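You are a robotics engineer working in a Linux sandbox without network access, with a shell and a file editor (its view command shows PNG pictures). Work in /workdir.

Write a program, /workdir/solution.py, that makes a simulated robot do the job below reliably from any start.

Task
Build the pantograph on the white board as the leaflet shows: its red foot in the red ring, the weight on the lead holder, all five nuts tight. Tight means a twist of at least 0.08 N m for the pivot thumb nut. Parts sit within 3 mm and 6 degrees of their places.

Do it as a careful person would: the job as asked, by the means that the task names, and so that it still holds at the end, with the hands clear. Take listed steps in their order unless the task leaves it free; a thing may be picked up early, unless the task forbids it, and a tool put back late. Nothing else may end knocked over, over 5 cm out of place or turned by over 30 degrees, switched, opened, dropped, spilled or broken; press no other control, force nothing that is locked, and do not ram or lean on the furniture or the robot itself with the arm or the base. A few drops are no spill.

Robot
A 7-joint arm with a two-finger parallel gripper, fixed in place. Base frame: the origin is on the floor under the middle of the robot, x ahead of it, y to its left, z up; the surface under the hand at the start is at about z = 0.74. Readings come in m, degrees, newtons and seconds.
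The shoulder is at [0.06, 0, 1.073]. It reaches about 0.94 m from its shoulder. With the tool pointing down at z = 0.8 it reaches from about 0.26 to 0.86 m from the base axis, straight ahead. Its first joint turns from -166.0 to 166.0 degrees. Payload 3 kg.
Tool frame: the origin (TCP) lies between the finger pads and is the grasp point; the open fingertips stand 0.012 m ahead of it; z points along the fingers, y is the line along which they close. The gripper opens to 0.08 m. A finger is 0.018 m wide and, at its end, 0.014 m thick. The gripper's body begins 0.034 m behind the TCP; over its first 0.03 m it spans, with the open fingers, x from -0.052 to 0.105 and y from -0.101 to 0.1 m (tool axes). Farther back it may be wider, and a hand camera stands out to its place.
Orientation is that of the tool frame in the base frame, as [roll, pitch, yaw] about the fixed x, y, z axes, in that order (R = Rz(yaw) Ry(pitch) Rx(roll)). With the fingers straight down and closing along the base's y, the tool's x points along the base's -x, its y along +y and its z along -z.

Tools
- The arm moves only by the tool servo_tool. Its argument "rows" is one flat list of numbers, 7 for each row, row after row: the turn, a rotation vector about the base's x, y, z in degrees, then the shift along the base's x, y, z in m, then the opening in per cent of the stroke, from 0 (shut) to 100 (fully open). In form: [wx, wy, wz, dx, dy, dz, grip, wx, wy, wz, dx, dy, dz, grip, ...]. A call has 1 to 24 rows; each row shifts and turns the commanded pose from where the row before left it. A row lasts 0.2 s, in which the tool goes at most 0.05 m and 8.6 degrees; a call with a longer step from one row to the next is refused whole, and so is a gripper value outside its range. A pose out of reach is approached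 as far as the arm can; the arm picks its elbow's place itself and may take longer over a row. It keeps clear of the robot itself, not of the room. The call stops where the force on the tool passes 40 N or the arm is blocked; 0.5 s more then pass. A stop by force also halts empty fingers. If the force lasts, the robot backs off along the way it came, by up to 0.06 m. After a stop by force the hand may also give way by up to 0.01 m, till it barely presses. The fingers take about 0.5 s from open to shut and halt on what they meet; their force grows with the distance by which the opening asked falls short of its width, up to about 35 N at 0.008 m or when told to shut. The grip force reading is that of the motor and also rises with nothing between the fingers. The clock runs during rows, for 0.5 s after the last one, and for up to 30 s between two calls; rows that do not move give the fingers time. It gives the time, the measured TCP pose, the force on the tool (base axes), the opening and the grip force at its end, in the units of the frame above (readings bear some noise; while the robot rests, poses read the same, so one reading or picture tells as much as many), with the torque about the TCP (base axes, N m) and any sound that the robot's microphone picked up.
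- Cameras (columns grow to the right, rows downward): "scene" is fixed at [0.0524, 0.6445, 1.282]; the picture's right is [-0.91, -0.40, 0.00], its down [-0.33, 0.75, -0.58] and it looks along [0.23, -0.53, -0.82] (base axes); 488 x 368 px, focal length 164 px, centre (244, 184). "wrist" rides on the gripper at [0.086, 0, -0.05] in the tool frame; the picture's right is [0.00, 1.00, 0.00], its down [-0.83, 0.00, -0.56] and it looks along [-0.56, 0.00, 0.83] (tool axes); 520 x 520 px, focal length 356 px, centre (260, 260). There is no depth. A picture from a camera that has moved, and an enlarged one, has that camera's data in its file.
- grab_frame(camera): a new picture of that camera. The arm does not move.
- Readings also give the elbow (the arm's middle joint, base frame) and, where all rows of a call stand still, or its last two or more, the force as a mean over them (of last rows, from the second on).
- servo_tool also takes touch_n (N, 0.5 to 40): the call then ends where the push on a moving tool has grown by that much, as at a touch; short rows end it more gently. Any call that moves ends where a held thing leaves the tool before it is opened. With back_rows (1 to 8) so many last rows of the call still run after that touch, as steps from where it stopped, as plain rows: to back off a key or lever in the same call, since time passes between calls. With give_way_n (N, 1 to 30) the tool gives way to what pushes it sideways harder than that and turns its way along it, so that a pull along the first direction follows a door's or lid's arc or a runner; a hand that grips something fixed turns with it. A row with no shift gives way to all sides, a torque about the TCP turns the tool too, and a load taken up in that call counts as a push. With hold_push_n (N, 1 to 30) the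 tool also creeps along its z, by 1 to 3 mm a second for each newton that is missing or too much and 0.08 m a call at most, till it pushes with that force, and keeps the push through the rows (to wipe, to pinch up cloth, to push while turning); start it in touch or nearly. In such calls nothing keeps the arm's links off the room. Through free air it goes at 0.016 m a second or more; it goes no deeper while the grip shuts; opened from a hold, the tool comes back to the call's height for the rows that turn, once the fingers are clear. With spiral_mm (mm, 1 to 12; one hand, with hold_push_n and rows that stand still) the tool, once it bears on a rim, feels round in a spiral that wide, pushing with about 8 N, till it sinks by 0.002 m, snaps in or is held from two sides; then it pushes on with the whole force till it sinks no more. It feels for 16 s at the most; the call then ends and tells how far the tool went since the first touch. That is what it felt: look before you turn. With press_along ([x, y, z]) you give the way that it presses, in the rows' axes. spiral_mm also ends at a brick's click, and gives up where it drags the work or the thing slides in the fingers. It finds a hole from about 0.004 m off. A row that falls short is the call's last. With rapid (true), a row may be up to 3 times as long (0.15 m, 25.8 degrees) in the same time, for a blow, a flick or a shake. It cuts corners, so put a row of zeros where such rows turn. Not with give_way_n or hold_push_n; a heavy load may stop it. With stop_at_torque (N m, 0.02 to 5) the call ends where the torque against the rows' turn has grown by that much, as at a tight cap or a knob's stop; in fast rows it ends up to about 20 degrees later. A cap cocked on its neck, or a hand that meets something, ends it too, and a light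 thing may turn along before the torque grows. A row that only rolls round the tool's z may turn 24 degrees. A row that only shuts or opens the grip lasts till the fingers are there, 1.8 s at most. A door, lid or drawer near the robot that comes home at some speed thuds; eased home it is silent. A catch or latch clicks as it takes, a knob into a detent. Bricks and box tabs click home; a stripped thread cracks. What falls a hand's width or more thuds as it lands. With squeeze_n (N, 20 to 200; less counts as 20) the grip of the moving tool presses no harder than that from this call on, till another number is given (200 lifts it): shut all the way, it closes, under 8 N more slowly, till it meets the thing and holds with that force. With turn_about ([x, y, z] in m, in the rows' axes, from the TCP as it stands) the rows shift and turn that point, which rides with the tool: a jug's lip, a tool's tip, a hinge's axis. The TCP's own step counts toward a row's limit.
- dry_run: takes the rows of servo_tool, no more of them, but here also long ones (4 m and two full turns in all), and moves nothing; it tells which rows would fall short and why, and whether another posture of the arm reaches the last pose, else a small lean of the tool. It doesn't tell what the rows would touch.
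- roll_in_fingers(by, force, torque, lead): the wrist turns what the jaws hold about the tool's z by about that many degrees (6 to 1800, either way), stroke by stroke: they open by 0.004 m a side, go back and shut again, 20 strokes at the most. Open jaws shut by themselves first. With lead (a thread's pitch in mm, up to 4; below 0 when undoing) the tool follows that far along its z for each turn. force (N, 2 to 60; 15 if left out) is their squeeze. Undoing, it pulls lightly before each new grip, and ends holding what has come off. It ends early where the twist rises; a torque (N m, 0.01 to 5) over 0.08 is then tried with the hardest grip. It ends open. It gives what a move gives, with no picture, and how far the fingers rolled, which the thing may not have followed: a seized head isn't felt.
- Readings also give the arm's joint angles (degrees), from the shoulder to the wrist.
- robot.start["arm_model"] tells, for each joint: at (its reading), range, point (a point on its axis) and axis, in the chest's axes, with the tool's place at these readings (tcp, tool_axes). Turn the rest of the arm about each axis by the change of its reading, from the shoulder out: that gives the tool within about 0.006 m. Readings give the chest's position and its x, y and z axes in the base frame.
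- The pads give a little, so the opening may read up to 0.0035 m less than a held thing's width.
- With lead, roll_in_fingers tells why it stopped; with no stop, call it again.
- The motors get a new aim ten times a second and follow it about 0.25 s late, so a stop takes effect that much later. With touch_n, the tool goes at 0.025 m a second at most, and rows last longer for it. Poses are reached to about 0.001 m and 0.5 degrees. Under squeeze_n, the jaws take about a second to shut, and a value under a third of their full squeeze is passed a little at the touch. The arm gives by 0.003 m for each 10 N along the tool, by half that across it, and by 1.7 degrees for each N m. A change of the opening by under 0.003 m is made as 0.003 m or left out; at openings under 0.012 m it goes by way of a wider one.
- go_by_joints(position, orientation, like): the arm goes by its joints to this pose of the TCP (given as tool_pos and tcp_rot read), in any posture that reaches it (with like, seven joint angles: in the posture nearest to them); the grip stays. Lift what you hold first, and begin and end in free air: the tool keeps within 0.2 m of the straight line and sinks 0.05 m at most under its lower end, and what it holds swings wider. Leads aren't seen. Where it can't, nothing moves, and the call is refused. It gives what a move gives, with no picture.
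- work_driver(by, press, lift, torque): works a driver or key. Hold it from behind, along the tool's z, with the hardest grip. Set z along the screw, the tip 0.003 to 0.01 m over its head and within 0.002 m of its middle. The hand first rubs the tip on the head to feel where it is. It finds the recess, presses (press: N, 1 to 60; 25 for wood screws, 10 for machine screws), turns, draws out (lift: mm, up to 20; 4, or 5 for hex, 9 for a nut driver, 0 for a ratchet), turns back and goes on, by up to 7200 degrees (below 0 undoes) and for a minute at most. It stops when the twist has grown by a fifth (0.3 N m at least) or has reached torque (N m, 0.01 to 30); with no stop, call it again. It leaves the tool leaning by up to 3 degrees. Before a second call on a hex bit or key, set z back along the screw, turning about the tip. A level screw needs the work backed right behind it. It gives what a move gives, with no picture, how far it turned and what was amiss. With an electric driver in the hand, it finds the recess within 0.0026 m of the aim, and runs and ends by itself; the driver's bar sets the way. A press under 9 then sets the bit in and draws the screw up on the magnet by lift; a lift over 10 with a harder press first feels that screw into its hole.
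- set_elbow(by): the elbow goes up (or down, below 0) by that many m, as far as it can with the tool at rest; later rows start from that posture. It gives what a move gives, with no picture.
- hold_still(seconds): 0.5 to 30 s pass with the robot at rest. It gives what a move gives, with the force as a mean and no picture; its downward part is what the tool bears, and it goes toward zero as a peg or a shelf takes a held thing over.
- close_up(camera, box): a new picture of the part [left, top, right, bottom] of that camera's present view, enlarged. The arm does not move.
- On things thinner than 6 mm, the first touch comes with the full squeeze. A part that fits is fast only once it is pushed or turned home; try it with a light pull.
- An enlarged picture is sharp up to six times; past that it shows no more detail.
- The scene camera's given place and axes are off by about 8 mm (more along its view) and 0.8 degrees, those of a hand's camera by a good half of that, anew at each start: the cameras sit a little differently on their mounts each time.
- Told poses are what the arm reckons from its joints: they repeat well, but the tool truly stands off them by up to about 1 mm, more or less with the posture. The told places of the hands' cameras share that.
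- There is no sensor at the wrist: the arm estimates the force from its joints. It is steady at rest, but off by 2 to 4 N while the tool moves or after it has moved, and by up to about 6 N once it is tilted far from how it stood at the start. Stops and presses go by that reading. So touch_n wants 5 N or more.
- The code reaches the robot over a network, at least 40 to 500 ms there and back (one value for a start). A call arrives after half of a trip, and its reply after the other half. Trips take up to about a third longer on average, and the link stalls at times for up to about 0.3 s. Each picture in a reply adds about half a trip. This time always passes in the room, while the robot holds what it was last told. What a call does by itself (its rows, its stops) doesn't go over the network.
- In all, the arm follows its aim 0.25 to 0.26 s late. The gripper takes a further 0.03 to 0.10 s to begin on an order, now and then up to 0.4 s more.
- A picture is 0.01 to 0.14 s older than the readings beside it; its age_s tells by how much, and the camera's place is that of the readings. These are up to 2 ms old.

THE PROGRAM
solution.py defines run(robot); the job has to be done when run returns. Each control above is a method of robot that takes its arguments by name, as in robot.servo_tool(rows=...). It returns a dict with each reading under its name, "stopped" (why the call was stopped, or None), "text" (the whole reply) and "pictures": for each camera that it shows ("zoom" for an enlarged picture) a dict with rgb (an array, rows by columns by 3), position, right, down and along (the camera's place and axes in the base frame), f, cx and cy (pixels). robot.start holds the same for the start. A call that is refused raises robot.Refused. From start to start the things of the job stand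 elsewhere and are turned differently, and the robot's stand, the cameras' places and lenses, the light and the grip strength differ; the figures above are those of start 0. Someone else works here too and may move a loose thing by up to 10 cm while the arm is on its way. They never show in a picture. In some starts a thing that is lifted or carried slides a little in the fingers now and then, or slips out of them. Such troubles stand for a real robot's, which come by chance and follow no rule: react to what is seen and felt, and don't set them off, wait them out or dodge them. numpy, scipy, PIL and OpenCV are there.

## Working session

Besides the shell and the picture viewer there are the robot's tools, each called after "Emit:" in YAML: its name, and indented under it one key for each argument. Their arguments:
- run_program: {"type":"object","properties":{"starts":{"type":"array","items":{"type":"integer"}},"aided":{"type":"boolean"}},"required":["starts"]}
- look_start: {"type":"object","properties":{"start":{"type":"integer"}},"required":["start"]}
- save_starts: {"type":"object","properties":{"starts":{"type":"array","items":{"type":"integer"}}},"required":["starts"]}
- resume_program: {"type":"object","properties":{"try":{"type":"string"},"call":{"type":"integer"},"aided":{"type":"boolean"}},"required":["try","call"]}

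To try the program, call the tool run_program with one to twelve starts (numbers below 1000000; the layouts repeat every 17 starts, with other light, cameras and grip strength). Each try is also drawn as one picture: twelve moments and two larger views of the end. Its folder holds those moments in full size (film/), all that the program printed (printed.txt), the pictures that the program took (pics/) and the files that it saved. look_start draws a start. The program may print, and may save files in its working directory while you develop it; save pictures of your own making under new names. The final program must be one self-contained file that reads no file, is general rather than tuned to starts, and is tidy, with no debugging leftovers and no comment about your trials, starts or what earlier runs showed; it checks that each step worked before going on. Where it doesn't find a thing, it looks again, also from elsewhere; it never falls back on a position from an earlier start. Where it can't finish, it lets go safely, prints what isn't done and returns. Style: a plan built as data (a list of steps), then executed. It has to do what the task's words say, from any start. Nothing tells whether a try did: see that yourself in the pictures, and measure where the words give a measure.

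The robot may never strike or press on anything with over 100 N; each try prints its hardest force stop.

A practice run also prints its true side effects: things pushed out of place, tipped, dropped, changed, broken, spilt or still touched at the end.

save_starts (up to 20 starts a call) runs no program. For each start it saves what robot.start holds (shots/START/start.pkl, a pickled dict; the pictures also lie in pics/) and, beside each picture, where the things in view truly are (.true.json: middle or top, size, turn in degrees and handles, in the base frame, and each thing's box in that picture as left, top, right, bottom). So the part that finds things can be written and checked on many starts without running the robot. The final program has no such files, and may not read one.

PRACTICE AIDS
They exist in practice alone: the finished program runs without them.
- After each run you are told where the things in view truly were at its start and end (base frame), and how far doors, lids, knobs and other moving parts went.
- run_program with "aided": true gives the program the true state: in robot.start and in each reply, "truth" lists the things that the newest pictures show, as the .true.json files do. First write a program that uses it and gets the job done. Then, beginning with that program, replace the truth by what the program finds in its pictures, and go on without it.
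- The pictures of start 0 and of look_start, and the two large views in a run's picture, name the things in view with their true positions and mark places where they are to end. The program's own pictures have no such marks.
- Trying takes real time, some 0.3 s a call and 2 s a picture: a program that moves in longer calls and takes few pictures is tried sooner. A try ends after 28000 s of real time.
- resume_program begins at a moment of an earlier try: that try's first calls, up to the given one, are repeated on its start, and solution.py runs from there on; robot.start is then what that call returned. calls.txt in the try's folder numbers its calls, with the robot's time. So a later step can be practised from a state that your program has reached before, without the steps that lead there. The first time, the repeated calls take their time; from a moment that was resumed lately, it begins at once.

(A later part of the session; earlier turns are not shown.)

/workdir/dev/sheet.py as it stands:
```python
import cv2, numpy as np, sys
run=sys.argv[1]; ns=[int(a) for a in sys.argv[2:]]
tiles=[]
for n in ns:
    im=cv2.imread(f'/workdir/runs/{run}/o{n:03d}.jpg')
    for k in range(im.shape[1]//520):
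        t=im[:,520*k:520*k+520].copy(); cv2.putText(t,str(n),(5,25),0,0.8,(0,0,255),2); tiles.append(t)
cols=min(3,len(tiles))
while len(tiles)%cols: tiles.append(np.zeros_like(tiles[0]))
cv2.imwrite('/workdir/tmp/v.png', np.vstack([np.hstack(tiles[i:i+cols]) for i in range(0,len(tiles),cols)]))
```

Emit:
run_program:
  starts: [51,54,55,56,57,58,59,60,61,63,66,67]
  aided: true

```text
start 51: the program ran to its end; ended at 1021 s after 258 calls; force stops 0; side effects: none; picture: runs/027_start51/film.png
truly, at the start (base frame, m): long pale bar middle [0.262, 0.573, 0.765], turned 45.0 degrees; short pale bar middle [0.124, 0.561, 0.765], turned -143.0 degrees; nylon washer middle [0.177, 0.679, 0.759], turned -45.0 degrees; long dark bar middle [0.616, 0.22, 0.769], turned 45.0 degrees; short dark bar middle [0.619, 0.131, 0.764], turned 45.0 degrees; lead holder middle [0.293, 0.697, 0.789], turned -45.0 degrees; ring weight middle [0.729, 0.211, 0.755], turned 82.0 degrees; pivot thumb nut middle [0.655, 0.107, 0.755], turned 155.0 degrees; pivot thumb nut middle [0.608, 0.001, 0.755], turned -132.0 degrees; pivot thumb nut middle [0.722, 0.269, 0.755], turned 49.0 degrees; white drawing board middle [0.438, 0.396, 0.764], turned -45.0 degrees; pantograph kit board middle [0.438, 0.396, 0.76], turned -45.0 degrees
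truly, at the end (base frame, m): long pale bar middle [0.371, 0.493, 0.77], turned 5.0 degrees; short pale bar middle [0.124, 0.561, 0.765], turned -143.0 degrees; long dark bar middle [0.616, 0.22, 0.769], turned 45.0 degrees; short dark bar middle [0.619, 0.131, 0.764], turned 45.0 degrees; ring weight middle [0.729, 0.211, 0.755], turned 82.0 degrees; pivot thumb nut middle [0.608, 0.001, 0.755], turned -132.0 degrees; pivot thumb nut middle [0.722, 0.269, 0.755], turned 49.0 degrees; white drawing board middle [0.438, 0.396, 0.764], turned -45.0 degrees; pantograph leaflet middle [0.628, 0.609, 0.873], turned -45.0 degrees; pantograph kit board middle [0.438, 0.396, 0.76], turned -45.0 degrees
forced drop long pale bar [-137.   16.   61.]
long pale bar on the post: the long pale bar is not in the fingers
long pale bar on the post: no long pale bar was found
long pale bar on the post: the long pale bar cannot be taken as it lies
long pale bar on the post: the long pale bar cannot be taken as it lies
long pale bar on the post: no long pale bar was found
long pale bar on the post: the long pale bar cannot be taken as it lies
long pale bar on the post: the long pale bar cannot be taken as it lies
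long pale bar on the post: the long pale bar cannot be taken as it lies
long pale bar on the post: the long pale bar cannot be taken as it lies
long pale bar on the post: no long pale bar was found
Giving up: 10 attempts failed
Not done: long pale bar on the post

start 54: the program ran to its end; ended at 517 s after 196 calls; force stops 0; side effects: none; picture: runs/027_start54/film.png
truly, at the start (base frame, m): long pale bar middle [0.291, 0.501, 0.765], turned -138.0 degrees; short pale bar middle [0.172, 0.513, 0.765], turned 39.0 degrees; nylon washer middle [0.127, 0.559, 0.759], turned -45.0 degrees; nylon washer middle [0.17, 0.601, 0.759], turned -45.0 degrees; nylon washer middle [0.212, 0.643, 0.759], turned -45.0 degrees; nylon washer middle [0.255, 0.686, 0.759], turned -45.0 degrees; long dark bar middle [0.626, 0.166, 0.769], turned -141.0 degrees; short dark bar middle [0.654, 0.095, 0.764], turned 45.0 degrees; lead holder middle [0.329, 0.661, 0.789], turned -45.0 degrees; ring weight middle [0.767, 0.209, 0.755], turned -45.0 degrees; pivot thumb nut middle [0.744, 0.117, 0.755], turned 19.0 degrees; pivot thumb nut middle [0.74, 0.281, 0.755], turned 174.0 degrees; pivot thumb nut middle [0.802, 0.239, 0.755], turned -158.0 degrees; pivot thumb nut middle [0.618, -0.026, 0.751], turned 19.0 degrees; pivot thumb nut middle [0.728, 0.17, 0.755], turned -30.0 degrees; white drawing board middle [0.474, 0.361, 0.764], turned -45.0 degrees
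truly, at the end (base frame, m): short pale bar middle [0.173, 0.513, 0.765], turned 39.0 degrees; nylon washer middle [0.212, 0.643, 0.759], turned -45.0 degrees; nylon washer middle [0.255, 0.686, 0.759], turned -45.0 degrees; long dark bar middle [0.626, 0.166, 0.769], turned -141.0 degrees; short dark bar middle [0.654, 0.095, 0.764], turned 45.0 degrees; lead holder middle [0.329, 0.661, 0.789], turned -45.0 degrees; white drawing board middle [0.474, 0.361, 0.764], turned -45.0 degrees; pantograph kit board middle [0.474, 0.361, 0.76], turned -45.0 degrees; pantograph leaflet middle [0.669, 0.615, 0.873], turned -48.0 degrees
long pale bar on the post: the long pale bar is not in the fingers
long pale bar on the post: the long pale bar is no longer where it was
long pale bar on the post: the long pale bar is no longer where it was
long pale bar on the post: the long pale bar is no longer where it was
long pale bar on the post: the long pale bar is no longer where it was
long pale bar on the post: the hand did not get there: out of reach
long pale bar on the post: the hand did not get there: out of reach
long pale bar on the post: the long pale bar is no longer where it was
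long pale bar on the post: the long pale bar is no longer where it was
long pale bar on the post: the long pale bar is no longer where it was
Giving up: 10 attempts failed
Not done: long pale bar on the post

start 55: the program ran to its end; ended at 1367 s after 821 calls; force stops 0; side effects: none; picture: runs/027_start55/film.png
truly, at the start (base frame, m): long pale bar middle [0.191, 0.502, 0.765], turned 45.0 degrees; short pale bar middle [0.081, 0.476, 0.765], turned -154.0 degrees; long dark bar middle [0.545, 0.149, 0.769], turned 45.0 degrees; short dark bar middle [0.548, 0.06, 0.764], turned 45.0 degrees; ring weight middle [0.606, 0.043, 0.755], turned 103.0 degrees; pivot thumb nut middle [0.555, -0.032, 0.755], turned -45.0 degrees; pivot thumb nut middle [0.726, 0.172, 0.755], turned 14.0 degrees; pivot thumb nut middle [0.658, 0.1, 0.755], turned -56.0 degrees; pivot thumb nut middle [0.485, -0.042, 0.748], turned 147.0 degrees; pivot thumb nut middle [0.635, 0.137, 0.755], turned 139.0 degrees; white drawing board middle [0.368, 0.325, 0.764], turned -45.0 degrees; pantograph kit board middle [0.368, 0.325, 0.76], turned -45.0 degrees; pantograph leaflet middle [0.596, 0.55, 0.873], turned -42.0 degrees
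truly, at the end (base frame, m): long pale bar middle [0.326, 0.39, 0.775], turned 4.0 degrees; short pale bar middle [0.375, 0.276, 0.775], turned 5.0 degrees; long dark bar middle [0.435, 0.279, 0.777], turned -95.0 degrees; short dark bar middle [0.321, 0.331, 0.781], turned 85.0 degrees; lead holder middle [0.423, 0.161, 0.799], turned -46.0 degrees; ring weight middle [0.423, 0.161, 0.823], turned 73.0 degrees; pivot thumb nut middle [0.435, 0.281, 0.791], turned -88.0 degrees; pivot thumb nut middle [0.206, 0.381, 0.78], turned -51.0 degrees; pivot thumb nut middle [0.315, 0.271, 0.791], turned -146.0 degrees; pivot thumb nut middle [0.445, 0.399, 0.791], turned 91.0 degrees; pivot thumb nut middle [0.326, 0.39, 0.791], turned 30.0 degrees; white drawing board middle [0.368, 0.324, 0.764], turned -45.0 degrees; pantograph kit board middle [0.368, 0.325, 0.76], turned -45.0 degrees; pantograph leaflet middle [0.596, 0.55, 0.873], turned -42.0 degrees
forced drop long dark bar [103.  82.  72.]
long dark bar on the top and right studs: the long dark bar is not in the fingers
long dark bar on the top and right studs: the long dark bar is not in the fingers
forced drop short dark bar [-92. -59.  74.]
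short dark bar on the left and red studs: the short dark bar is not in the fingers

start 56: the program ran to its end; ended at 1270 s after 845 calls; force stops 0; side effects: none; picture: runs/027_start56/film.png
truly, at the start (base frame, m): long pale bar middle [0.226, 0.608, 0.765], turned 45.0 degrees; short pale bar middle [0.138, 0.612, 0.765], turned 45.0 degrees; long dark bar middle [0.581, 0.255, 0.769], turned 45.0 degrees; short dark bar middle [0.583, 0.166, 0.764], turned 45.0 degrees; ring weight middle [0.769, 0.255, 0.755], turned -159.0 degrees; pivot thumb nut middle [0.532, 0.05, 0.746], turned -136.0 degrees; pivot thumb nut middle [0.633, 0.139, 0.755], turned -178.0 degrees; pivot thumb nut middle [0.696, 0.171, 0.755], turned -71.0 degrees; pivot thumb nut middle [0.713, 0.218, 0.755], turned -128.0 degrees; pivot thumb nut middle [0.731, 0.321, 0.755], turned 95.0 degrees; white drawing board middle [0.403, 0.431, 0.764], turned -45.0 degrees; pantograph kit board middle [0.403, 0.431, 0.76], turned -45.0 degrees; pantograph leaflet middle [0.552, 0.724, 0.873], turned -48.0 degrees
truly, at the end (base frame, m): long pale bar middle [0.361, 0.497, 0.775], turned 5.0 degrees; short pale bar middle [0.41, 0.382, 0.775], turned 5.0 degrees; long dark bar middle [0.47, 0.387, 0.777], turned -95.0 degrees; short dark bar middle [0.356, 0.437, 0.781], turned 85.0 degrees; lead holder middle [0.46, 0.268, 0.799], turned -45.0 degrees; ring weight middle [0.461, 0.267, 0.823], turned -128.0 degrees; pivot thumb nut middle [0.351, 0.377, 0.791], turned 146.0 degrees; pivot thumb nut middle [0.47, 0.387, 0.791], turned 43.0 degrees; pivot thumb nut middle [0.241, 0.487, 0.78], turned -152.0 degrees; pivot thumb nut middle [0.361, 0.497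, 0.791], turned 121.0 degrees; pivot thumb nut middle [0.48, 0.507, 0.791], turned 15.0 degrees; white drawing board middle [0.404, 0.431, 0.764], turned -45.0 degrees; pantograph kit board middle [0.403, 0.431, 0.76], turned -45.0 degrees; pantograph leaflet middle [0.552, 0.724, 0.873], turned -48.0 degrees
forced drop long pale bar [-159.   -9.   64.]
long pale bar on the post: the long pale bar is not in the fingers
forced drop short pale bar [-4. -8. 61.]
short pale bar with its red foot in the ring: the short pale bar is not in the fingers
short pale bar with its red foot in the ring: the short pale bar cannot be taken as it lies
short pale bar with its red foot in the ring: the short pale bar did not go onto the ring
short pale bar with its red foot in the ring: the short pale bar cannot be taken as it lies
long dark bar on the top and right studs: the long dark bar did not go onto the stud with its washer
forced drop short dark bar [ 105. -113.   60.]
short dark bar on the left and red studs: the short dark bar is not in the fingers

start 57: the program ran to its end; ended at 1356 s after 860 calls; force stops 0; side effects: none; picture: runs/027_start57/film.png
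truly, at the start (base frame, m): long pale bar middle [0.332, 0.502, 0.765], turned 45.0 degrees; short pale bar middle [0.221, 0.666, 0.76], turned 67.0 degrees; long dark bar middle [0.704, 0.163, 0.769], turned -128.0 degrees; short dark bar middle [0.689, 0.06, 0.764], turned 45.0 degrees; ring weight middle [0.837, 0.208, 0.755], turned 80.0 degrees; pivot thumb nut middle [0.775, 0.118, 0.755], turned 81.0 degrees; pivot thumb nut middle [0.688, -0.023, 0.755], turned -107.0 degrees; pivot thumb nut middle [0.756, 0.064, 0.755], turned -33.0 degrees; pivot thumb nut middle [0.886, 0.168, 0.755], turned 59.0 degrees; pivot thumb nut middle [0.571, -0.008, 0.746], turned -28.0 degrees; white drawing board middle [0.509, 0.325, 0.764], turned -45.0 degrees; pantograph kit board middle [0.509, 0.325, 0.76], turned -45.0 degrees
truly, at the end (base frame, m): long pale bar middle [0.467, 0.391, 0.775], turned 5.0 degrees; short pale bar middle [0.516, 0.276, 0.775], turned 5.0 degrees; long dark bar middle [0.575, 0.28, 0.777], turned -95.0 degrees; short dark bar middle [0.462, 0.331, 0.781], turned 85.0 degrees; lead holder middle [0.565, 0.163, 0.799], turned -30.0 degrees; ring weight middle [0.565, 0.163, 0.823], turned 120.0 degrees; pivot thumb nut middle [0.467, 0.391, 0.791], turned -14.0 degrees; pivot thumb nut middle [0.456, 0.271, 0.791], turned 145.0 degrees; pivot thumb nut middle [0.347, 0.381, 0.78], turned -92.0 degrees; pivot thumb nut middle [0.586, 0.401, 0.791], turned -39.0 degrees; pivot thumb nut middle [0.576, 0.281, 0.791], turned 18.0 degrees; white drawing board middle [0.509, 0.325, 0.764], turned -45.0 degrees; pantograph kit board middle [0.509, 0.325, 0.76], turned -45.0 degrees; pantograph leaflet middle [0.748, 0.529, 0.873], turned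 -43.0 degrees
nut tight on the top stud: the nut is not in the fingers
weight on the lead holder: the weight is not in the fingers

start 58: the program ran to its end; ended at 1467 s after 945 calls; force stops 0; side effects: none; picture: runs/027_start58/film.png
truly, at the start (base frame, m): long pale bar middle [0.33, 0.656, 0.765], turned 43.0 degrees; short pale bar middle [0.209, 0.612, 0.765], turned 45.0 degrees; nylon washer middle [0.127, 0.629, 0.759], turned -45.0 degrees; nylon washer middle [0.17, 0.672, 0.759], turned -45.0 degrees; nylon washer middle [0.212, 0.714, 0.759], turned -45.0 degrees; long dark bar middle [0.651, 0.255, 0.769], turned 45.0 degrees; short dark bar middle [0.654, 0.166, 0.764], turned 45.0 degrees; lead holder middle [0.329, 0.732, 0.789], turned -45.0 degrees; ring weight middle [0.803, 0.265, 0.755], turned -128.0 degrees; pivot thumb nut middle [0.668, 0.121, 0.755], turned -137.0 degrees; pivot thumb nut middle [0.587, 0.075, 0.75], turned -167.0 degrees; pivot thumb nut middle [0.757, 0.209, 0.755], turned 79.0 degrees; pivot thumb nut middle [0.803, 0.327, 0.755], turned 65.0 degrees; white drawing board middle [0.474, 0.431, 0.764], turned -45.0 degrees; pantograph kit board middle [0.474, 0.431, 0.76], turned -45.0 degrees
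truly, at the end (base frame, m): long pale bar middle [0.432, 0.498, 0.775], turned 5.0 degrees; short pale bar middle [0.482, 0.384, 0.775], turned 5.0 degrees; nylon washer middle [0.542, 0.389, 0.776], turned -78.0 degrees; long dark bar middle [0.542, 0.388, 0.777], turned -95.0 degrees; short dark bar middle [0.427, 0.438, 0.781], turned 85.0 degrees; ring weight middle [0.804, 0.265, 0.755], turned -128.0 degrees; pivot thumb nut middle [0.432, 0.498, 0.791], turned 170.0 degrees; pivot thumb nut middle [0.542, 0.389, 0.791], turned 53.0 degrees; pivot thumb nut middle [0.531, 0.441, 0.765], turned -53.0 degrees; pivot thumb nut middle [0.552, 0.508, 0.791], turned -57.0 degrees; white drawing board middle [0.475, 0.431, 0.764], turned -45.0 degrees; pantograph kit board middle [0.475, 0.431, 0.76], turned -45.0 degrees; pantograph leaflet middle [0.697, 0.693, 0.873], turned -51.0 degrees; yellow t-shirt middle [0.952, 0.372, 0.762], its own corners (two of the hem, then the upper outer ends) [[0.933, 0.32, 0.743], [0.951, 0.379, 0.742], [1.019, 0.352, 0.741], [0.84, 0.423, 0.741]], the middle of its top edge [0.96, 0.429, 0.742], 22% lying open
forced drop washer [-136.  -33.   85.]
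washer on the left stud: the washer is not in the fingers
washer on the left stud: the hand has no room to take the washer
forced drop washer [-219.  -53.   47.]
washer on the right stud: the washer is not in the fingers
washer on the red stud: the hand has no room to take the washer
forced drop nut [386. -93.  59.]
nut tight on the top stud: the nut is not in the fingers
nut tight on the right stud: the nut is not in the fingers
forced drop nut [84. 13. 56.]
nut tight on the right stud: the nut is not in the fingers
nut tight on the right stud: the hand did not get there: out of reach
nut tight on the red stud: the nut is no longer where it was
nut tight on the red stud: the hand has no room to take the nut
nut tight on the red stud: the hand has no room to take the nut
nut tight on the red stud: the hand has no room to take the nut
nut tight on the red stud: the hand has no room to take the nut
nut tight on the red stud: the hand has no room to take the nut
nut tight on the red stud: the hand has no room to take the nut
nut tight on the red stud: the hand has no room to take the nut
nut tight on the red stud: the hand has no room to take the nut
nut tight on the red stud: the hand has no room to take the nut
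Giving up: 10 attempts failed
Not done: nut tight on the red stud

start 59: the program ran to its end; ended at 1390 s after 696 calls; force stops 0; side effects: pivot nut on the floor; pantograph board is still touched; picture: runs/027_start59/film.png
truly, at the start (base frame, m): long pale bar middle [0.282, 0.52, 0.765], turned -130.0 degrees; short pale bar middle [0.244, 0.576, 0.765], turned 45.0 degrees; long dark bar middle [0.687, 0.22, 0.769], turned 45.0 degrees; short dark bar middle [0.689, 0.131, 0.764], turned 45.0 degrees; ring weight middle [0.774, 0.238, 0.755], turned -27.0 degrees; pivot thumb nut middle [0.678, 0.022, 0.755], turned -41.0 degrees; pivot thumb nut middle [0.739, 0.081, 0.755], turned -45.0 degrees; pivot thumb nut middle [0.577, 0.085, 0.751], turned -42.0 degrees; pivot thumb nut middle [0.829, 0.214, 0.755], turned -133.0 degrees; pivot thumb nut middle [0.799, 0.127, 0.755], turned -174.0 degrees
truly, at the end (base frame, m): long pale bar middle [0.331, 0.27, 0.775], turned -1.0 degrees; short pale bar middle [0.45, 0.228, 0.775], turned 50.0 degrees; nylon washer middle [0.331, 0.27, 0.776], turned 25.0 degrees; nylon washer middle [0.411, 0.182, 0.776], turned -56.0 degrees; long dark bar middle [0.515, 0.371, 0.767], turned 58.0 degrees; short dark bar middle [0.371, 0.226, 0.781], turned 132.0 degrees; ring weight middle [0.685, 0.232, 0.755], turned -5.0 degrees; pivot thumb nut middle [0.21, 0.272, 0.78], turned -63.0 degrees; pivot thumb nut middle [0.632, 0.116, 0.755], turned -20.0 degrees; pivot thumb nut middle [0.331, 0.27, 0.791], turned 160.0 degrees; pivot thumb nut middle [0.451, 0.269, 0.795], turned -164.0 degrees; white drawing board middle [0.382, 0.281, 0.764], turned -23.0 degrees; pantograph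 kit board middle [0.382, 0.281, 0.76], turned -23.0 degrees
forced drop washer [  9. 131.  86.]
washer on the top stud: the washer is not in the fingers
short dark bar on the left and red studs: the short dark bar did not go onto the stud with its washer
short dark bar on the left and red studs: the short dark bar did not go onto the stud with its washer
forced drop nut [94. 55. 58.]
nut tight on the left stud: the nut is not in the fingers
nut tight on the top stud: the nut is not seen on its stud
nut tight on the top stud: the long dark bar is no longer in its place
long dark bar on the top and right studs: the long dark bar is not in the fingers
long dark bar on the top and right studs: the long dark bar cannot be taken as it lies
long dark bar on the top and right studs: the long dark bar cannot be taken as it lies
long dark bar on the top and right studs: the short pale bar is no longer in its place
short pale bar with its red foot in the ring: the short pale bar cannot be taken as it lies
short pale bar with its red foot in the ring: the short pale bar cannot be taken as it lies
short pale bar with its red foot in the ring: the short pale bar cannot be taken as it lies
short pale bar with its red foot in the ring: the long pale bar is no longer in its place
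long pale bar on the post: the long pale bar is not seen in the fingers
long pale bar on the post: the post is not seen in its place
long pale bar on the post: the nut is no longer in its place
long pale bar on the post: the short dark bar is no longer in its place
long pale bar on the post: the hand did not get there: out of reach
long pale bar on the post: the hand did not get there: out of reach
long pale bar on the post: the hand did not get there: out of reach
long pale bar on the post: the washer is no longer in its place
long pale bar on the post: the hand did not get there: out of reach
long pale bar on the post: the hand did not get there: out of reach
Giving up: 10 attempts failed
Not done: long pale bar on the post

start 60: the program ran to its end; ended at 2505 s after 1267 calls; force stops 0; side effects: none; picture: runs/027_start60/film.png
truly, at the start (base frame, m): long pale bar middle [0.227, 0.46, 0.765], turned -130.0 degrees; short pale bar middle [0.173, 0.506, 0.765], turned 45.0 degrees; long dark bar middle [0.616, 0.149, 0.769], turned 45.0 degrees; short dark bar middle [0.619, 0.06, 0.764], turned 45.0 degrees; ring weight middle [0.699, 0.129, 0.755], turned -174.0 degrees; pivot thumb nut middle [0.819, 0.151, 0.755], turned 78.0 degrees; pivot thumb nut middle [0.629, 0.006, 0.755], turned 23.0 degrees; pivot thumb nut middle [0.689, 0.054, 0.755], turned -28.0 degrees; pivot thumb nut middle [0.782, 0.206, 0.755], turned -33.0 degrees; pivot thumb nut middle [0.741, 0.081, 0.755], turned -24.0 degrees; white drawing board middle [0.438, 0.325, 0.764], turned -45.0 degrees; pantograph kit board middle [0.438, 0.325, 0.76], turned -45.0 degrees
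truly, at the end (base frame, m): long pale bar middle [0.397, 0.392, 0.775], turned 5.0 degrees; short pale bar middle [0.446, 0.277, 0.775], turned 5.0 degrees; long dark bar middle [0.506, 0.281, 0.777], turned -95.0 degrees; short dark bar middle [0.392, 0.332, 0.781], turned 85.0 degrees; ring weight middle [0.7, 0.129, 0.755], turned -174.0 degrees; white drawing board middle [0.44, 0.325, 0.764], turned -45.0 degrees; pantograph kit board middle [0.439, 0.325, 0.76], turned -45.0 degrees; pantograph leaflet middle [0.681, 0.57, 0.873], turned -37.0 degrees
forced drop washer [-276.  -69.   52.]
washer on the left stud: the washer is not in the fingers
forced drop washer [-221.   51.   62.]
washer on the top stud: the washer is not in the fingers
forced drop nut [209.  -3.  42.]
nut tight on the post: the nut is not in the fingers
nut tight on the post: the nut is not in the fingers
forced drop nut [328. 160.  21.]
nut tight on the left stud: the nut is not in the fingers
forced drop lead holder [ 48.  -8. 134.]
lead holder in the sleeve: the lead holder is not in the fingers
lead holder in the sleeve: the hand has no room to take the lead holder
lead holder in the sleeve: no lead holder was found
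lead holder in the sleeve: no lead holder was found
lead holder in the sleeve: the hand has no room to take the lead holder
lead holder in the sleeve: no lead holder was found
lead holder in the sleeve: no lead holder was found
lead holder in the sleeve: no lead holder was found
lead holder in the sleeve: no lead holder was found
lead holder in the sleeve: no lead holder was found
Giving up: 10 attempts failed
Not done: lead holder in the sleeve

start 61: the program ran to its end; ended at 2627 s after 1300 calls; force stops 0; side effects: none; picture: runs/027_start61/film.png
truly, at the start (base frame, m): long pale bar middle [0.368, 0.467, 0.765], turned 45.0 degrees; short pale bar middle [0.248, 0.436, 0.765], turned -118.0 degrees; long dark bar middle [0.722, 0.114, 0.769], turned 45.0 degrees; short dark bar middle [0.725, 0.025, 0.764], turned 45.0 degrees; ring weight middle [0.837, 0.161, 0.755], turned 131.0 degrees; pivot thumb nut middle [0.731, -0.049, 0.755], turned -110.0 degrees; pivot thumb nut middle [0.685, -0.099, 0.751], turned -50.0 degrees; pivot thumb nut middle [0.768, -0.018, 0.755], turned 136.0 degrees; pivot thumb nut middle [0.844, 0.105, 0.755], turned 15.0 degrees; pivot thumb nut middle [0.915, 0.132, 0.755], turned 81.0 degrees; white drawing board middle [0.544, 0.29, 0.764], turned -45.0 degrees; pantograph kit board middle [0.544, 0.29, 0.76], turned -45.0 degrees
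truly, at the end (base frame, m): long pale bar middle [0.503, 0.355, 0.775], turned 5.0 degrees; short pale bar middle [0.552, 0.24, 0.775], turned 4.0 degrees; long dark bar middle [0.612, 0.244, 0.777], turned -95.0 degrees; short dark bar middle [0.498, 0.295, 0.781], turned 85.0 degrees; ring weight middle [0.837, 0.16, 0.755], turned 131.0 degrees; pivot thumb nut middle [0.503, 0.355, 0.791], turned -75.0 degrees; yellow t-shirt middle [1.023, 0.231, 0.762], its own corners (two of the hem, then the upper outer ends) [[1.004, 0.179, 0.743], [1.022, 0.238, 0.742], [1.09, 0.21, 0.741], [0.911, 0.281, 0.741]], the middle of its top edge [1.03, 0.288, 0.742], 22% lying open; white drawing board middle [0.546, 0.289, 0.764], turned -45.0 degrees; pantograph kit board middle [0.545, 0.289, 0.76], turned -45.0 degrees
short dark bar on the left and red studs: the short dark bar did not go onto the stud with its washer
bars straight on their outline: the nut is no longer in its place
nut tight on the post: no nut was found
nut tight on the post: no nut was found
nut tight on the post: no nut was found
nut tight on the post: no nut was found
nut tight on the post: no nut was found
nut tight on the post: no nut was found
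nut tight on the post: no nut was found
nut tight on the post: the nut is no longer where it was
nut tight on the post: the hand has no room to take the nut
nut tight on the post: no nut was found
Giving up: 10 attempts failed
Not done: nut tight on the post

start 63: the program ran to its end; ended at 1174 s after 779 calls; force stops 0; side effects: none; picture: runs/027_start63/film.png
truly, at the start (base frame, m): long pale bar middle [0.226, 0.608, 0.765], turned 45.0 degrees; short pale bar middle [0.094, 0.563, 0.76], turned 24.0 degrees; nylon washer middle [0.141, 0.714, 0.759], turned -45.0 degrees; nylon washer middle [0.184, 0.757, 0.759], turned -45.0 degrees; long dark bar middle [0.58, 0.255, 0.769], turned 45.0 degrees; short dark bar middle [0.583, 0.166, 0.764], turned 45.0 degrees; ring weight middle [0.747, 0.316, 0.755], turned 126.0 degrees; pivot thumb nut middle [0.763, 0.231, 0.755], turned 59.0 degrees; pivot thumb nut middle [0.476, 0.11, 0.751], turned -46.0 degrees; pivot thumb nut middle [0.637, 0.257, 0.755], turned 146.0 degrees; pivot thumb nut middle [0.536, 0.048, 0.751], turned 141.0 degrees; pivot thumb nut middle [0.699, 0.219, 0.755], turned 125.0 degrees
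truly, at the end (base frame, m): long pale bar middle [0.369, 0.497, 0.775], turned 4.0 degrees; short pale bar middle [0.418, 0.383, 0.775], turned 5.0 degrees; nylon washer middle [0.369, 0.497, 0.776], turned 31.0 degrees; long dark bar middle [0.478, 0.386, 0.777], turned -95.0 degrees; short dark bar middle [0.363, 0.437, 0.781], turned 85.0 degrees; lead holder middle [0.267, 0.731, 0.789], turned -46.0 degrees; ring weight middle [0.754, 0.314, 0.755], turned 126.0 degrees; pivot thumb nut middle [0.369, 0.497, 0.791], turned -15.0 degrees; pivot thumb nut middle [0.476, 0.11, 0.751], turned -46.0 degrees; pivot thumb nut middle [0.649, 0.107, 0.755], turned -12.0 degrees; pivot thumb nut middle [0.536, 0.048, 0.751], turned 141.0 degrees; pivot thumb nut middle [0.249, 0.487, 0.78], turned 48.0 degrees; yellow t-shirt middle [0.882, 0.372, 0.762], its own corners (two of the hem, then the upper outer ends) [[0.863, 0.321, 0.743], [0.88, 0.38, 0.742], [0.948, 0.352, 0.741], [0.769, 0.423, 0.741]], the middle of its top edge [0.889, 0.429, 0.742], 22% lying open; white drawing board middle [0.411, 0.43, 0.764], turned -45.0 degrees; pantograph kit board middle [0.41, 0.43, 0.76], turned -45.0 degrees
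nut tight on the top stud: the stud in its hole is not seen in its place
nut tight on the top stud: the nut is no longer in its place
nut tight on the left stud: the stud in its hole is not seen in its place
nut tight on the left stud: the stud in its hole is not seen in its place
nut tight on the left stud: the nut is not in the fingers
nut tight on the left stud: the stud in its hole is not seen in its place
nut tight on the left stud: the stud in its hole is not seen in its place
nut tight on the left stud: the stud in its hole is not seen in its place
nut tight on the left stud: the stud in its hole is not seen in its place
nut tight on the left stud: the stud in its hole is not seen in its place
nut tight on the left stud: the stud in its hole is not seen in its place
nut tight on the left stud: the stud in its hole is not seen in its place
Giving up: 10 attempts failed
Not done: nut tight on the left stud

start 66: the program ran to its end; ended at 1020 s after 528 calls; force stops 0; side effects: none; picture: runs/027_start66/film.png
truly, at the start (base frame, m): long pale bar middle [0.351, 0.519, 0.765], turned 46.0 degrees; short pale bar middle [0.084, 0.52, 0.756], turned 51.0 degrees; nylon washer middle [0.127, 0.488, 0.759], turned -45.0 degrees; nylon washer middle [0.17, 0.53, 0.759], turned -45.0 degrees; nylon washer middle [0.212, 0.573, 0.759], turned -45.0 degrees; nylon washer middle [0.255, 0.615, 0.759], turned -45.0 degrees; long dark bar middle [0.651, 0.114, 0.769], turned 45.0 degrees; short dark bar middle [0.654, 0.025, 0.764], turned 45.0 degrees; lead holder middle [0.329, 0.59, 0.789], turned -45.0 degrees; ring weight middle [0.728, 0.101, 0.755], turned -93.0 degrees; pivot thumb nut middle [0.583, -0.068, 0.748], turned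 -49.0 degrees; pivot thumb nut middle [0.703, -0.014, 0.755], turned -83.0 degrees; pivot thumb nut middle [0.749, 0.05, 0.755], turned -150.0 degrees; pivot thumb nut middle [0.815, 0.164, 0.755], turned 147.0 degrees; pivot thumb nut middle [0.831, 0.103, 0.755], turned -45.0 degrees; white drawing board middle [0.474, 0.29, 0.764], turned -45.0 degrees
truly, at the end (base frame, m): long pale bar middle [0.431, 0.357, 0.775], turned 5.0 degrees; short pale bar middle [0.48, 0.245, 0.775], turned 8.0 degrees; nylon washer middle [0.539, 0.253, 0.78], turned -148.0 degrees; nylon washer middle [0.539, 0.253, 0.776], turned -148.0 degrees; nylon washer middle [0.551, 0.368, 0.776], turned -165.0 degrees; long dark bar middle [0.171, 0.514, 0.757], turned -4.0 degrees; short dark bar middle [0.654, 0.025, 0.764], turned 45.0 degrees; lead holder middle [0.329, 0.59, 0.789], turned -45.0 degrees; white drawing board middle [0.474, 0.29, 0.764], turned -45.0 degrees; pantograph kit board middle [0.474, 0.29, 0.76], turned -45.0 degrees; pantograph leaflet middle [0.707, 0.477, 0.873], turned -46.0 degrees
forced drop washer [-223.  -10.   47.]
washer on the right stud: the washer is not in the fingers
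washer on the right stud: the washer is not in the fingers
forced drop washer [76. 17. 47.]
washer on the right stud: the washer is not in the fingers
washer on the right stud: the washer is not seated
washer on the right stud: the hand has no room to take the washer
washer on the right stud: no washer was found
washer on the right stud: no washer was found
washer on the right stud: the hand did not get there: out of reach
washer on the right stud: the hand has no room to fit the washer
washer on the right stud: the hand did not get there: out of reach
Giving up: 10 attempts failed
Not done: washer on the right stud

start 67: the program ran to its end; ended at 446 s after 304 calls; force stops 0; side effects: none; picture: runs/027_start67/film.png
truly, at the start (base frame, m): long pale bar middle [0.297, 0.467, 0.765], turned 45.0 degrees; short pale bar middle [0.066, 0.477, 0.76], turned -30.0 degrees; nylon washer middle [0.127, 0.488, 0.759], turned -45.0 degrees; nylon washer middle [0.17, 0.53, 0.759], turned -45.0 degrees; nylon washer middle [0.212, 0.573, 0.759], turned -45.0 degrees; nylon washer middle [0.254, 0.615, 0.759], turned -45.0 degrees; long dark bar middle [0.651, 0.114, 0.769], turned 45.0 degrees; short dark bar middle [0.654, 0.025, 0.764], turned 45.0 degrees; lead holder middle [0.329, 0.591, 0.789], turned -45.0 degrees; ring weight middle [0.819, 0.168, 0.755], turned -61.0 degrees; pivot thumb nut middle [0.532, -0.016, 0.751], turned 130.0 degrees; pivot thumb nut middle [0.704, -0.025, 0.755], turned -45.0 degrees; pivot thumb nut middle [0.728, 0.042, 0.755], turned -17.0 degrees; pivot thumb nut middle [0.733, 0.111, 0.755], turned -63.0 degrees; pivot thumb nut middle [0.861, 0.115, 0.755], turned 124.0 degrees; white drawing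 board middle [0.474, 0.29, 0.764], turned -45.0 degrees
truly, at the end (base frame, m): long pale bar middle [0.431, 0.357, 0.775], turned 5.0 degrees; short pale bar middle [0.481, 0.242, 0.775], turned 4.0 degrees; nylon washer middle [0.431, 0.357, 0.776], turned -164.0 degrees; long dark bar middle [0.651, 0.114, 0.769], turned 45.0 degrees; short dark bar middle [0.654, 0.025, 0.764], turned 45.0 degrees; lead holder middle [0.329, 0.59, 0.789], turned -45.0 degrees; ring weight middle [0.819, 0.168, 0.755], turned -61.0 degrees
washer on the top stud: the washer did not go onto the stud
washer on the top stud: the washer is not seated
washer on the top stud: the washer is not seated
washer on the top stud: the washer is not seated
washer on the top stud: the hand did not get there: stopped in row 8: the arm was blocked; the commanded pose is now the measured one
washer on the top stud: the hand did not get there: stopped in row 3: the arm was blocked (hand on something outside); the commanded pose is now the measured one
washer on the top stud: the hand did not get there: stopped in row 2: the arm was blocked; the commanded pose is now the measured one
washer on the top stud: the hand did not get there: stopped in row 18: the arm was blocked; the commanded pose is now the measured one
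washer on the top stud: the hand did not get there: stopped in row 3: the arm was blocked; the commanded pose is now the measured one
washer on the top stud: the hand did not get there: stopped in row 3: the arm was blocked (hand on something outside); the commanded pose is now the measured one
Giving up: 10 attempts failed
Not done: washer on the top stud
```

```bash
cd /workdir; grep -v '^   #' runs/027_start67/trace.txt | cut -c1-175 | sed -n 14,70p
```

```text
lowered 0.3
006 in hand long pale bar fit 0.91 at [-155.   -74.7    9.3] yaw 49.59 tilt 0.4 d [-0.1  -0.16  0.84] [ 0.03 -0.26 -0.08] ERR [ 0.6 -0.6  1.2] yaw -0.54 tilt 1
007 seated long pale bar fit 0.69 at [-154.7  -74.2    8.8] yaw 49.63 tilt 0.1 d [ 0.79 -0.17  0.93] [-0.03 -0.08 -0.14] ERR [ 0.8 -0.1  0.2] yaw -0.49 tilt 0
STEP short pale bar with its red foot in the ring
008 inspect short pale bar fit 0.73 at [-477.1 -171.1  -10.9] yaw 14.62 tilt 5.2 ERR [ 1.2 -0.1  0.7] yaw -0.50 tilt 4
009 before grasp short pale bar fit 0.74 at [-477.  -171.2  -10.9] yaw 14.91 tilt 5.2 d [ 0.01  0.12 -0.  ] [-0.02  0.02  0.29] ERR [1.2 0.  0.7] yaw -0.22 tilt 4
010 in hand short pale bar fit 0.83 at [-476.3 -171.2    8.6] yaw 15.16 tilt 4.5 d [ 0.56 -0.03  0.98] [-0.71  0.78  0.09] ERR [2.  0.5 0.4] yaw 0.03 tilt 4
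011 seat ring fit 0.96 at [  0.4 -74.1   0.5] yaw -0.00 tilt 0.0 d [0.37 0.9  0.54] [-0.03  0.03  0.  ]
012 in hand short pale bar fit 0.83 at [ -0.1 -74.5  23.4] yaw 49.47 tilt 0.3 d [-0.01 -0.09  0.02] [-0.01  0.1  -0.01] ERR [ 1.4 -0.4  0.4] yaw -0.65 tilt 0
hover miss [-0.29  0.58  7.46] [ 0.05 -0.15 -0.01]
lowered 1.07
013 in hand short pale bar fit 0.81 at [  0.5 -73.6   9.1] yaw 49.49 tilt 0.5 d [ 0.21  0.04 -0.05] [ 0.31 -0.15  0.03] ERR [ 1.3 -0.3  0.5] yaw 0.36 tilt 0
014 seated short pale bar fit 0.68 at [  0.4 -74.    9.1] yaw 49.48 tilt 0.4 d [0.11 0.07 0.78] [-0.36  0.26 -0.  ] ERR [ 1.1 -0.6  0. ] yaw 0.35 tilt 0
STEP washer on the left stud
015 inspect washer fit 0.98 at [-384.7   75.    -2. ] yaw 0.00 tilt 0.0 ERR [ 1.5  0.5 -0.2] tilt 0
016 before grasp washer fit 0.98 at [-384.9   74.9   -2.1] yaw 0.00 tilt 0.0 d [-0.16 -0.15 -0.08] [-0.   -0.02  0.  ] ERR [ 1.4  0.3 -0.3] tilt 0
017 in hand washer fit 0.97 at [-384.6   74.7   16.1] yaw 165.25 tilt 0.4 d [0.34 0.16 0.18] [-0.36 -0.01  0.  ] ERR [ 1.7  0.2 -0.1] tilt 1
018 seat stud fit 0.83 at [-77.3  16.8   1.1] yaw 0.00 tilt 0.1 d [0.12 0.22 1.13] [-0.03 -0.08  0.  ]
019 in hand washer fit 0.94 at [-77.3  16.5  43.6] yaw 44.68 tilt 0.5 d [-0.1  -0.01  0.03] [-0.32  0.13  0.  ] ERR [ 0.6 -0.7  0.4] tilt 1
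hover miss [-0.13 -0.01 19.21] [-0.12 -0.   -0.32]
lowered 5.0
020 seated washer fit 0.97 at [-77.5  17.   15.4] yaw 45.00 tilt 0.1 d [-0.01  0.21  0.37] [-0.03 -0.08  0.  ] ERR [ 0.3 -0.3  0.1] tilt 0
STEP washer on the top stud
021 inspect washer fit 0.98 at [-384.8 -104.8   -2. ] yaw -0.00 tilt 0.0 ERR [ 1.1  0.3 -0.2] tilt 0
022 before grasp washer fit 0.99 at [-384.5 -105.    -1.9] yaw -0.00 tilt 0.0 d [ 0.34 -0.23  0.1 ] [-0.  0. -0.] ERR [ 1.4  0.  -0.1] tilt 0
023 in hand washer fit 0.93 at [-384.4 -104.8   15.9] yaw 149.84 tilt 0.3 d [-0.04  0.16  0.32] [-0.4  -0.21 -0.  ] ERR [ 1.5  0.3 -0.4] tilt 1
024 seat stud fit 0.79 at [  0.1 108.8  -0.3] yaw -0.00 tilt 0.1 d [ 0.02  0.53 -0.29] [ 0.02 -0.1  -0.  ]
025 in hand washer fit 0.90 at [  0.3 108.9  43.8] yaw 44.74 tilt 0.5 d [-0.25  0.01  0.14] [-0.38  0.07  0.  ] ERR [ 0.5 -0.4  0.5] tilt 1
hover miss [ 0.26 -0.07 18.98] [-0.09  0.08 -0.26]
lowered 15.98
026 in hand washer fit 0.92 at [  0.1 109.2  59.5] yaw 44.75 tilt 1.6 d [ 0.31  0.02 -0.43] [-0.25  1.54  0.  ] ERR [-0.3 -0.8  1.3] tilt 1
TROUBLE the washer did not go onto the stud
STEP washer on the top stud
027 seat stud fit 0.62 at [  0.2 108.4   0.8] yaw 0.00 tilt 0.1 d [0.17 0.15 0.78] [0.03 0.04 0.  ]
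028 in hand washer fit 0.83 at [  0.4 109.   43.3] yaw 120.32 tilt 1.3 d [ 0.27 -0.01 -0.16] [-0.38  1.31  0.  ] ERR [ 1.3 -1.   1. ] tilt 1
hover miss [-0.15  0.59 19.2 ] [-0.02 -0.06  0.32]
lowered 5.0
029 seated washer fit 0.00 at [ -2.2 110.8  12.2] yaw 120.00 tilt 0.0 d [ 3.28  0.88 -2.8 ] [0. 0. 0.] ERR [-0.6  1.4 -3. ] tilt 0
TROUBLE the washer is not seated
STEP washer on the top stud
030 inspect washer fit 0.49 at [  8.2 109.6 -16.6] yaw 0.00 tilt 0.0 ERR [  9.9   0.3 -31.9] tilt 0
031 inspect washer fit 0.96 at [-384.8  -44.9   -2. ] yaw 0.00 tilt 0.0 ERR [ 0.5  0.1 -0.2] tilt 0
032 before grasp washer fit 0.99 at [-384.5  -45.2   -2. ] yaw -0.00 tilt 0.0 d [ 0.27 -0.28  0.04] [-0.01 -0.   -0.  ] ERR [ 0.8 -0.2 -0.2] tilt 0
033 in hand washer fit 0.87 at [-384.6  -44.9   16.6] yaw 149.98 tilt 0.5 d [0.27 0.45 0.23] [-0.41 -0.2   0.  ] ERR [ 0.7  0.1 -0.6] tilt 3
034 seat stud fit 0.74 at [ -0.1 109.2   0.4] yaw -0.00 tilt 0.1 d [-0.15  0.99  0.38] [ 0.04 -0.06 -0.  ]
035 in hand washer fit 0.79 at [ -0.1 109.   43.3] yaw 45.08 tilt 0.6 d [-0.14  0.02  0.05] [-0.36 -0.15 -0.  ] ERR [ 0.2 -0.4  0. ] tilt 3
hover miss [-0.12 -0.24 18.79] [-0.13 -0.23  0.08]
lowered 6.59
036 seated washer fit 0.86 at [ -0.4 108.6  19.3] yaw 45.00 tilt 0.0 d [-0.56 -0.26  4.32] [-0.01  0.02 -0.  ] ERR [ 0.6 -0.   0.1] tilt 0
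TROUBLE the washer is not seated
STEP washer on the top stud
registered [ 0.46  0.29 -0.  ]
037 review long pale bar fit 0.76 at [-155.1  -74.     8. ] yaw 49.79 tilt 0.1 d [0.72 0.76 0.17] [-0.03 -0.08  0.02] ERR [ 1.4 -0.1 -0.6] yaw -0.31 tilt 0
038 review short pale bar fit 0.79 at [  0.4 -74.5   8. ] yaw 49.44 tilt 0.4 d [ 0.59 -0.29 -0.26] [-0.36  0.26 -0.33] ERR [ 1.6 -0.9 -1. ] yaw 0.34 tilt 0
039 review washer fit 0.99 at [-78.1  17.3  15. ] yaw 45.00 tilt 0.1 d [-0.57  0.68 -0.05] [-0.01 -0.1  45.  ] ERR [ 0.9 -0.4 -0.3] tilt 0
aside [0.8  0.62]
040 inspect washer fit 0.43 at [  5.5 101.1  17.7] yaw 47.54 tilt 88.2 ERR [ 8.4 -8.6 -3.5] tilt 0
```

View /workdir/runs/027_start67/film.png

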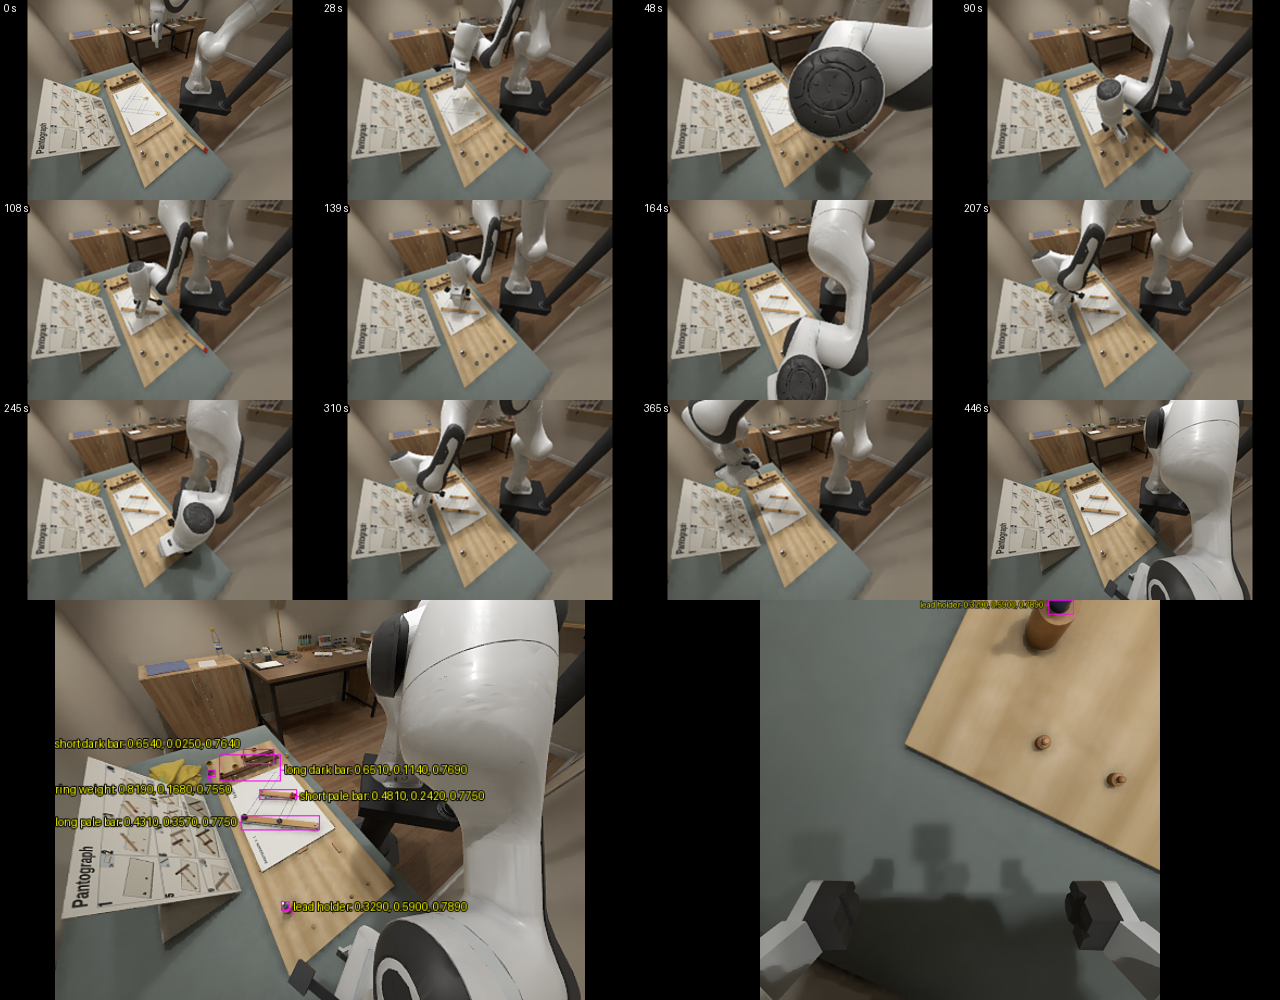

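```bash
cd /workdir && grep -n 'blocked' -B3 runs/027_start67/trace.txt | cut -c1-250 | head -24; python3 dev/sheet.py 027_start67 24 26 27 28 29 30
```

```text
273-stock [('long dark bar', np.float64(0.9), 250, 1), ('short dark bar', np.float64(0.9), 315, -60), ('nut', 1.8, 398, 149), ('nut', 1.8, 309, 57), ('weight', 1.5, 330, 159), ('nut', 1.4, 384, -61), ('nut', 1.3, 354, 4), ('washer', 0.8, -523, 118), 
274-   # 285 414.6 servo_tool {'rows': 1} [ 389.5 -118.8  229.3] h-233.1 l28.0 F [0.9, -0.7, -0.4] T [0.04, 0.03, -0.26] w 0.0798 0.0 q 20 -22 -69 
275-   # 286 420.0 servo_tool {'rows': 24} [-295.1   38.2  114.2] h-168.6 l29.7 F [2.2, 0.6, -0.4] T [-0.09, 0.16, -0.43] w 0.0798 0.1 q 63 11 -46 
276:   # 287 423.0 servo_tool {'rows': 9} [-468.6   82.1   80.9] h-151.7 l29.8 F [0.3, -0.2, 0.9] T [-0.1, 0.13, -0.19] w 0.0798 0.1 q 74 14 -54 the wrist leant on something, up to 32 N | stops so far: 1 | stopped in row 8: the arm was blocked; the c
277:TROUBLE the hand did not get there: stopped in row 8: the arm was blocked; the commanded pose is now the measured one
278-STEP washer on the top stud
279-   # 288 424.1 servo_tool {'rows': 3} [-467.8   82.3  110. ] h-151.8 l29.8 F [1.8, 0.1, -0.6] T [-0.1, 0.11, -0.18] w 0.0798 0.1 q 73 15 -55 stops so far: 1
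280-   # 289 424.9 servo_tool {'rows': 1} [-467.8   82.3  110. ] h-151.8 l29.8 F [1.6, 0.1, -0.4] T [-0.1, 0.1, -0.18] w 0.0798 0.1 q 73 15 -55 stops so far: 1
281:   # 290 426.0 servo_tool {'rows': 4} [-481.5   86.2  103.3] h-150.8 l29.7 F [1.9, -0.9, 0.1] T [0.06, 0.03, -0.16] w 0.0798 0.1 q 74 15 -56 the wrist leant on something, up to 29 N | stops so far: 2 | stopped in row 3: the arm was blocked (hand 
282:TROUBLE the hand did not get there: stopped in row 3: the arm was blocked (hand on something outside); the commanded pose is now the measured one
283-STEP washer on the top stud
284-   # 291 426.8 servo_tool {'rows': 1} [-481.6   86.4  103.3] h-150.8 l29.7 F [1.9, -0.8, 0.2] T [0.05, 0.04, -0.17] w 0.0798 0.1 q 74 15 -56 the wrist leant on something, up to 8 N | stops so far: 2
285:   # 292 427.6 servo_tool {'rows': 3} [-482.2   87.9  102.9] h-150.4 l29.7 F [1.7, -1.1, 0.0] T [0.02, 0.05, -0.19] w 0.0798 0.1 q 74 15 -56 the wrist leant on something, up to 28 N | stops so far: 3 | stopped in row 2: the arm was blocked; the c
286:TROUBLE the hand did not get there: stopped in row 2: the arm was blocked; the commanded pose is now the measured one
--
293-055 review washer fit 0.99 at [-78.   17.3  15. ] yaw 45.00 tilt 0.1 d [-0.49  0.71 -0.02] [-0.02 -0.11 45.  ] ERR [ 0.9 -0.2 -0.3] tilt 0
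294-aside [0.72 0.5 ]
295-   # 297 434.4 servo_tool {'rows': 1} [-16.4  17.7 228.3] h-235.0 l29.9 F [2.3, -1.1, 0.0] T [-0.02, 0.1, -0.36] w 0.0798 0.1 q 43 0 -30 stops so far: 3
296:   # 298 439.3 servo_tool {'rows': 19} [-462.6   89.5   92.4] h-157.5 l30.2 F [0.8, -0.8, -0.5] T [-0.16, 0.06, -0.22] w 0.0798 0.0 q 73 16 -52 the wrist leant on something, up to 31 N | stops so far: 4 | stopped in row 18: the arm was blocked; t
297:TROUBLE the hand did not get there: stopped in row 18: the arm was blocked; the commanded pose is now the measured one
298-STEP washer on the top stud
299-   # 299 440.3 servo_tool {'rows': 2} [-462.7   89.5  110.1] h-157.5 l30.1 F [1.3, -0.6, -0.6] T [-0.04, 0.16, -0.29] w 0.0798 0.1 q 72 16 -52 stops so far: 4
300-   # 300 441.1 servo_tool {'rows': 1} [-462.7   89.7  110. ] h-157.5 l30.2 F [1.3, -0.6, -0.6] T [-0.04, 0.16, -0.29] w 0.0798 0.1 q 73 16 -52 stops so far: 4
301:   # 301 443.0 servo_tool {'rows': 4} [-463.8   93.9  103.4] h-155.3 l30.3 F [1.3, 0.0, -0.4] T [-0.15, 0.04, -0.31] w 0.0798 0.0 q 72 16 -54 the wrist leant on something, up to 29 N | stops so far: 5 | stopped in row 3: the arm was blocked; the 
```

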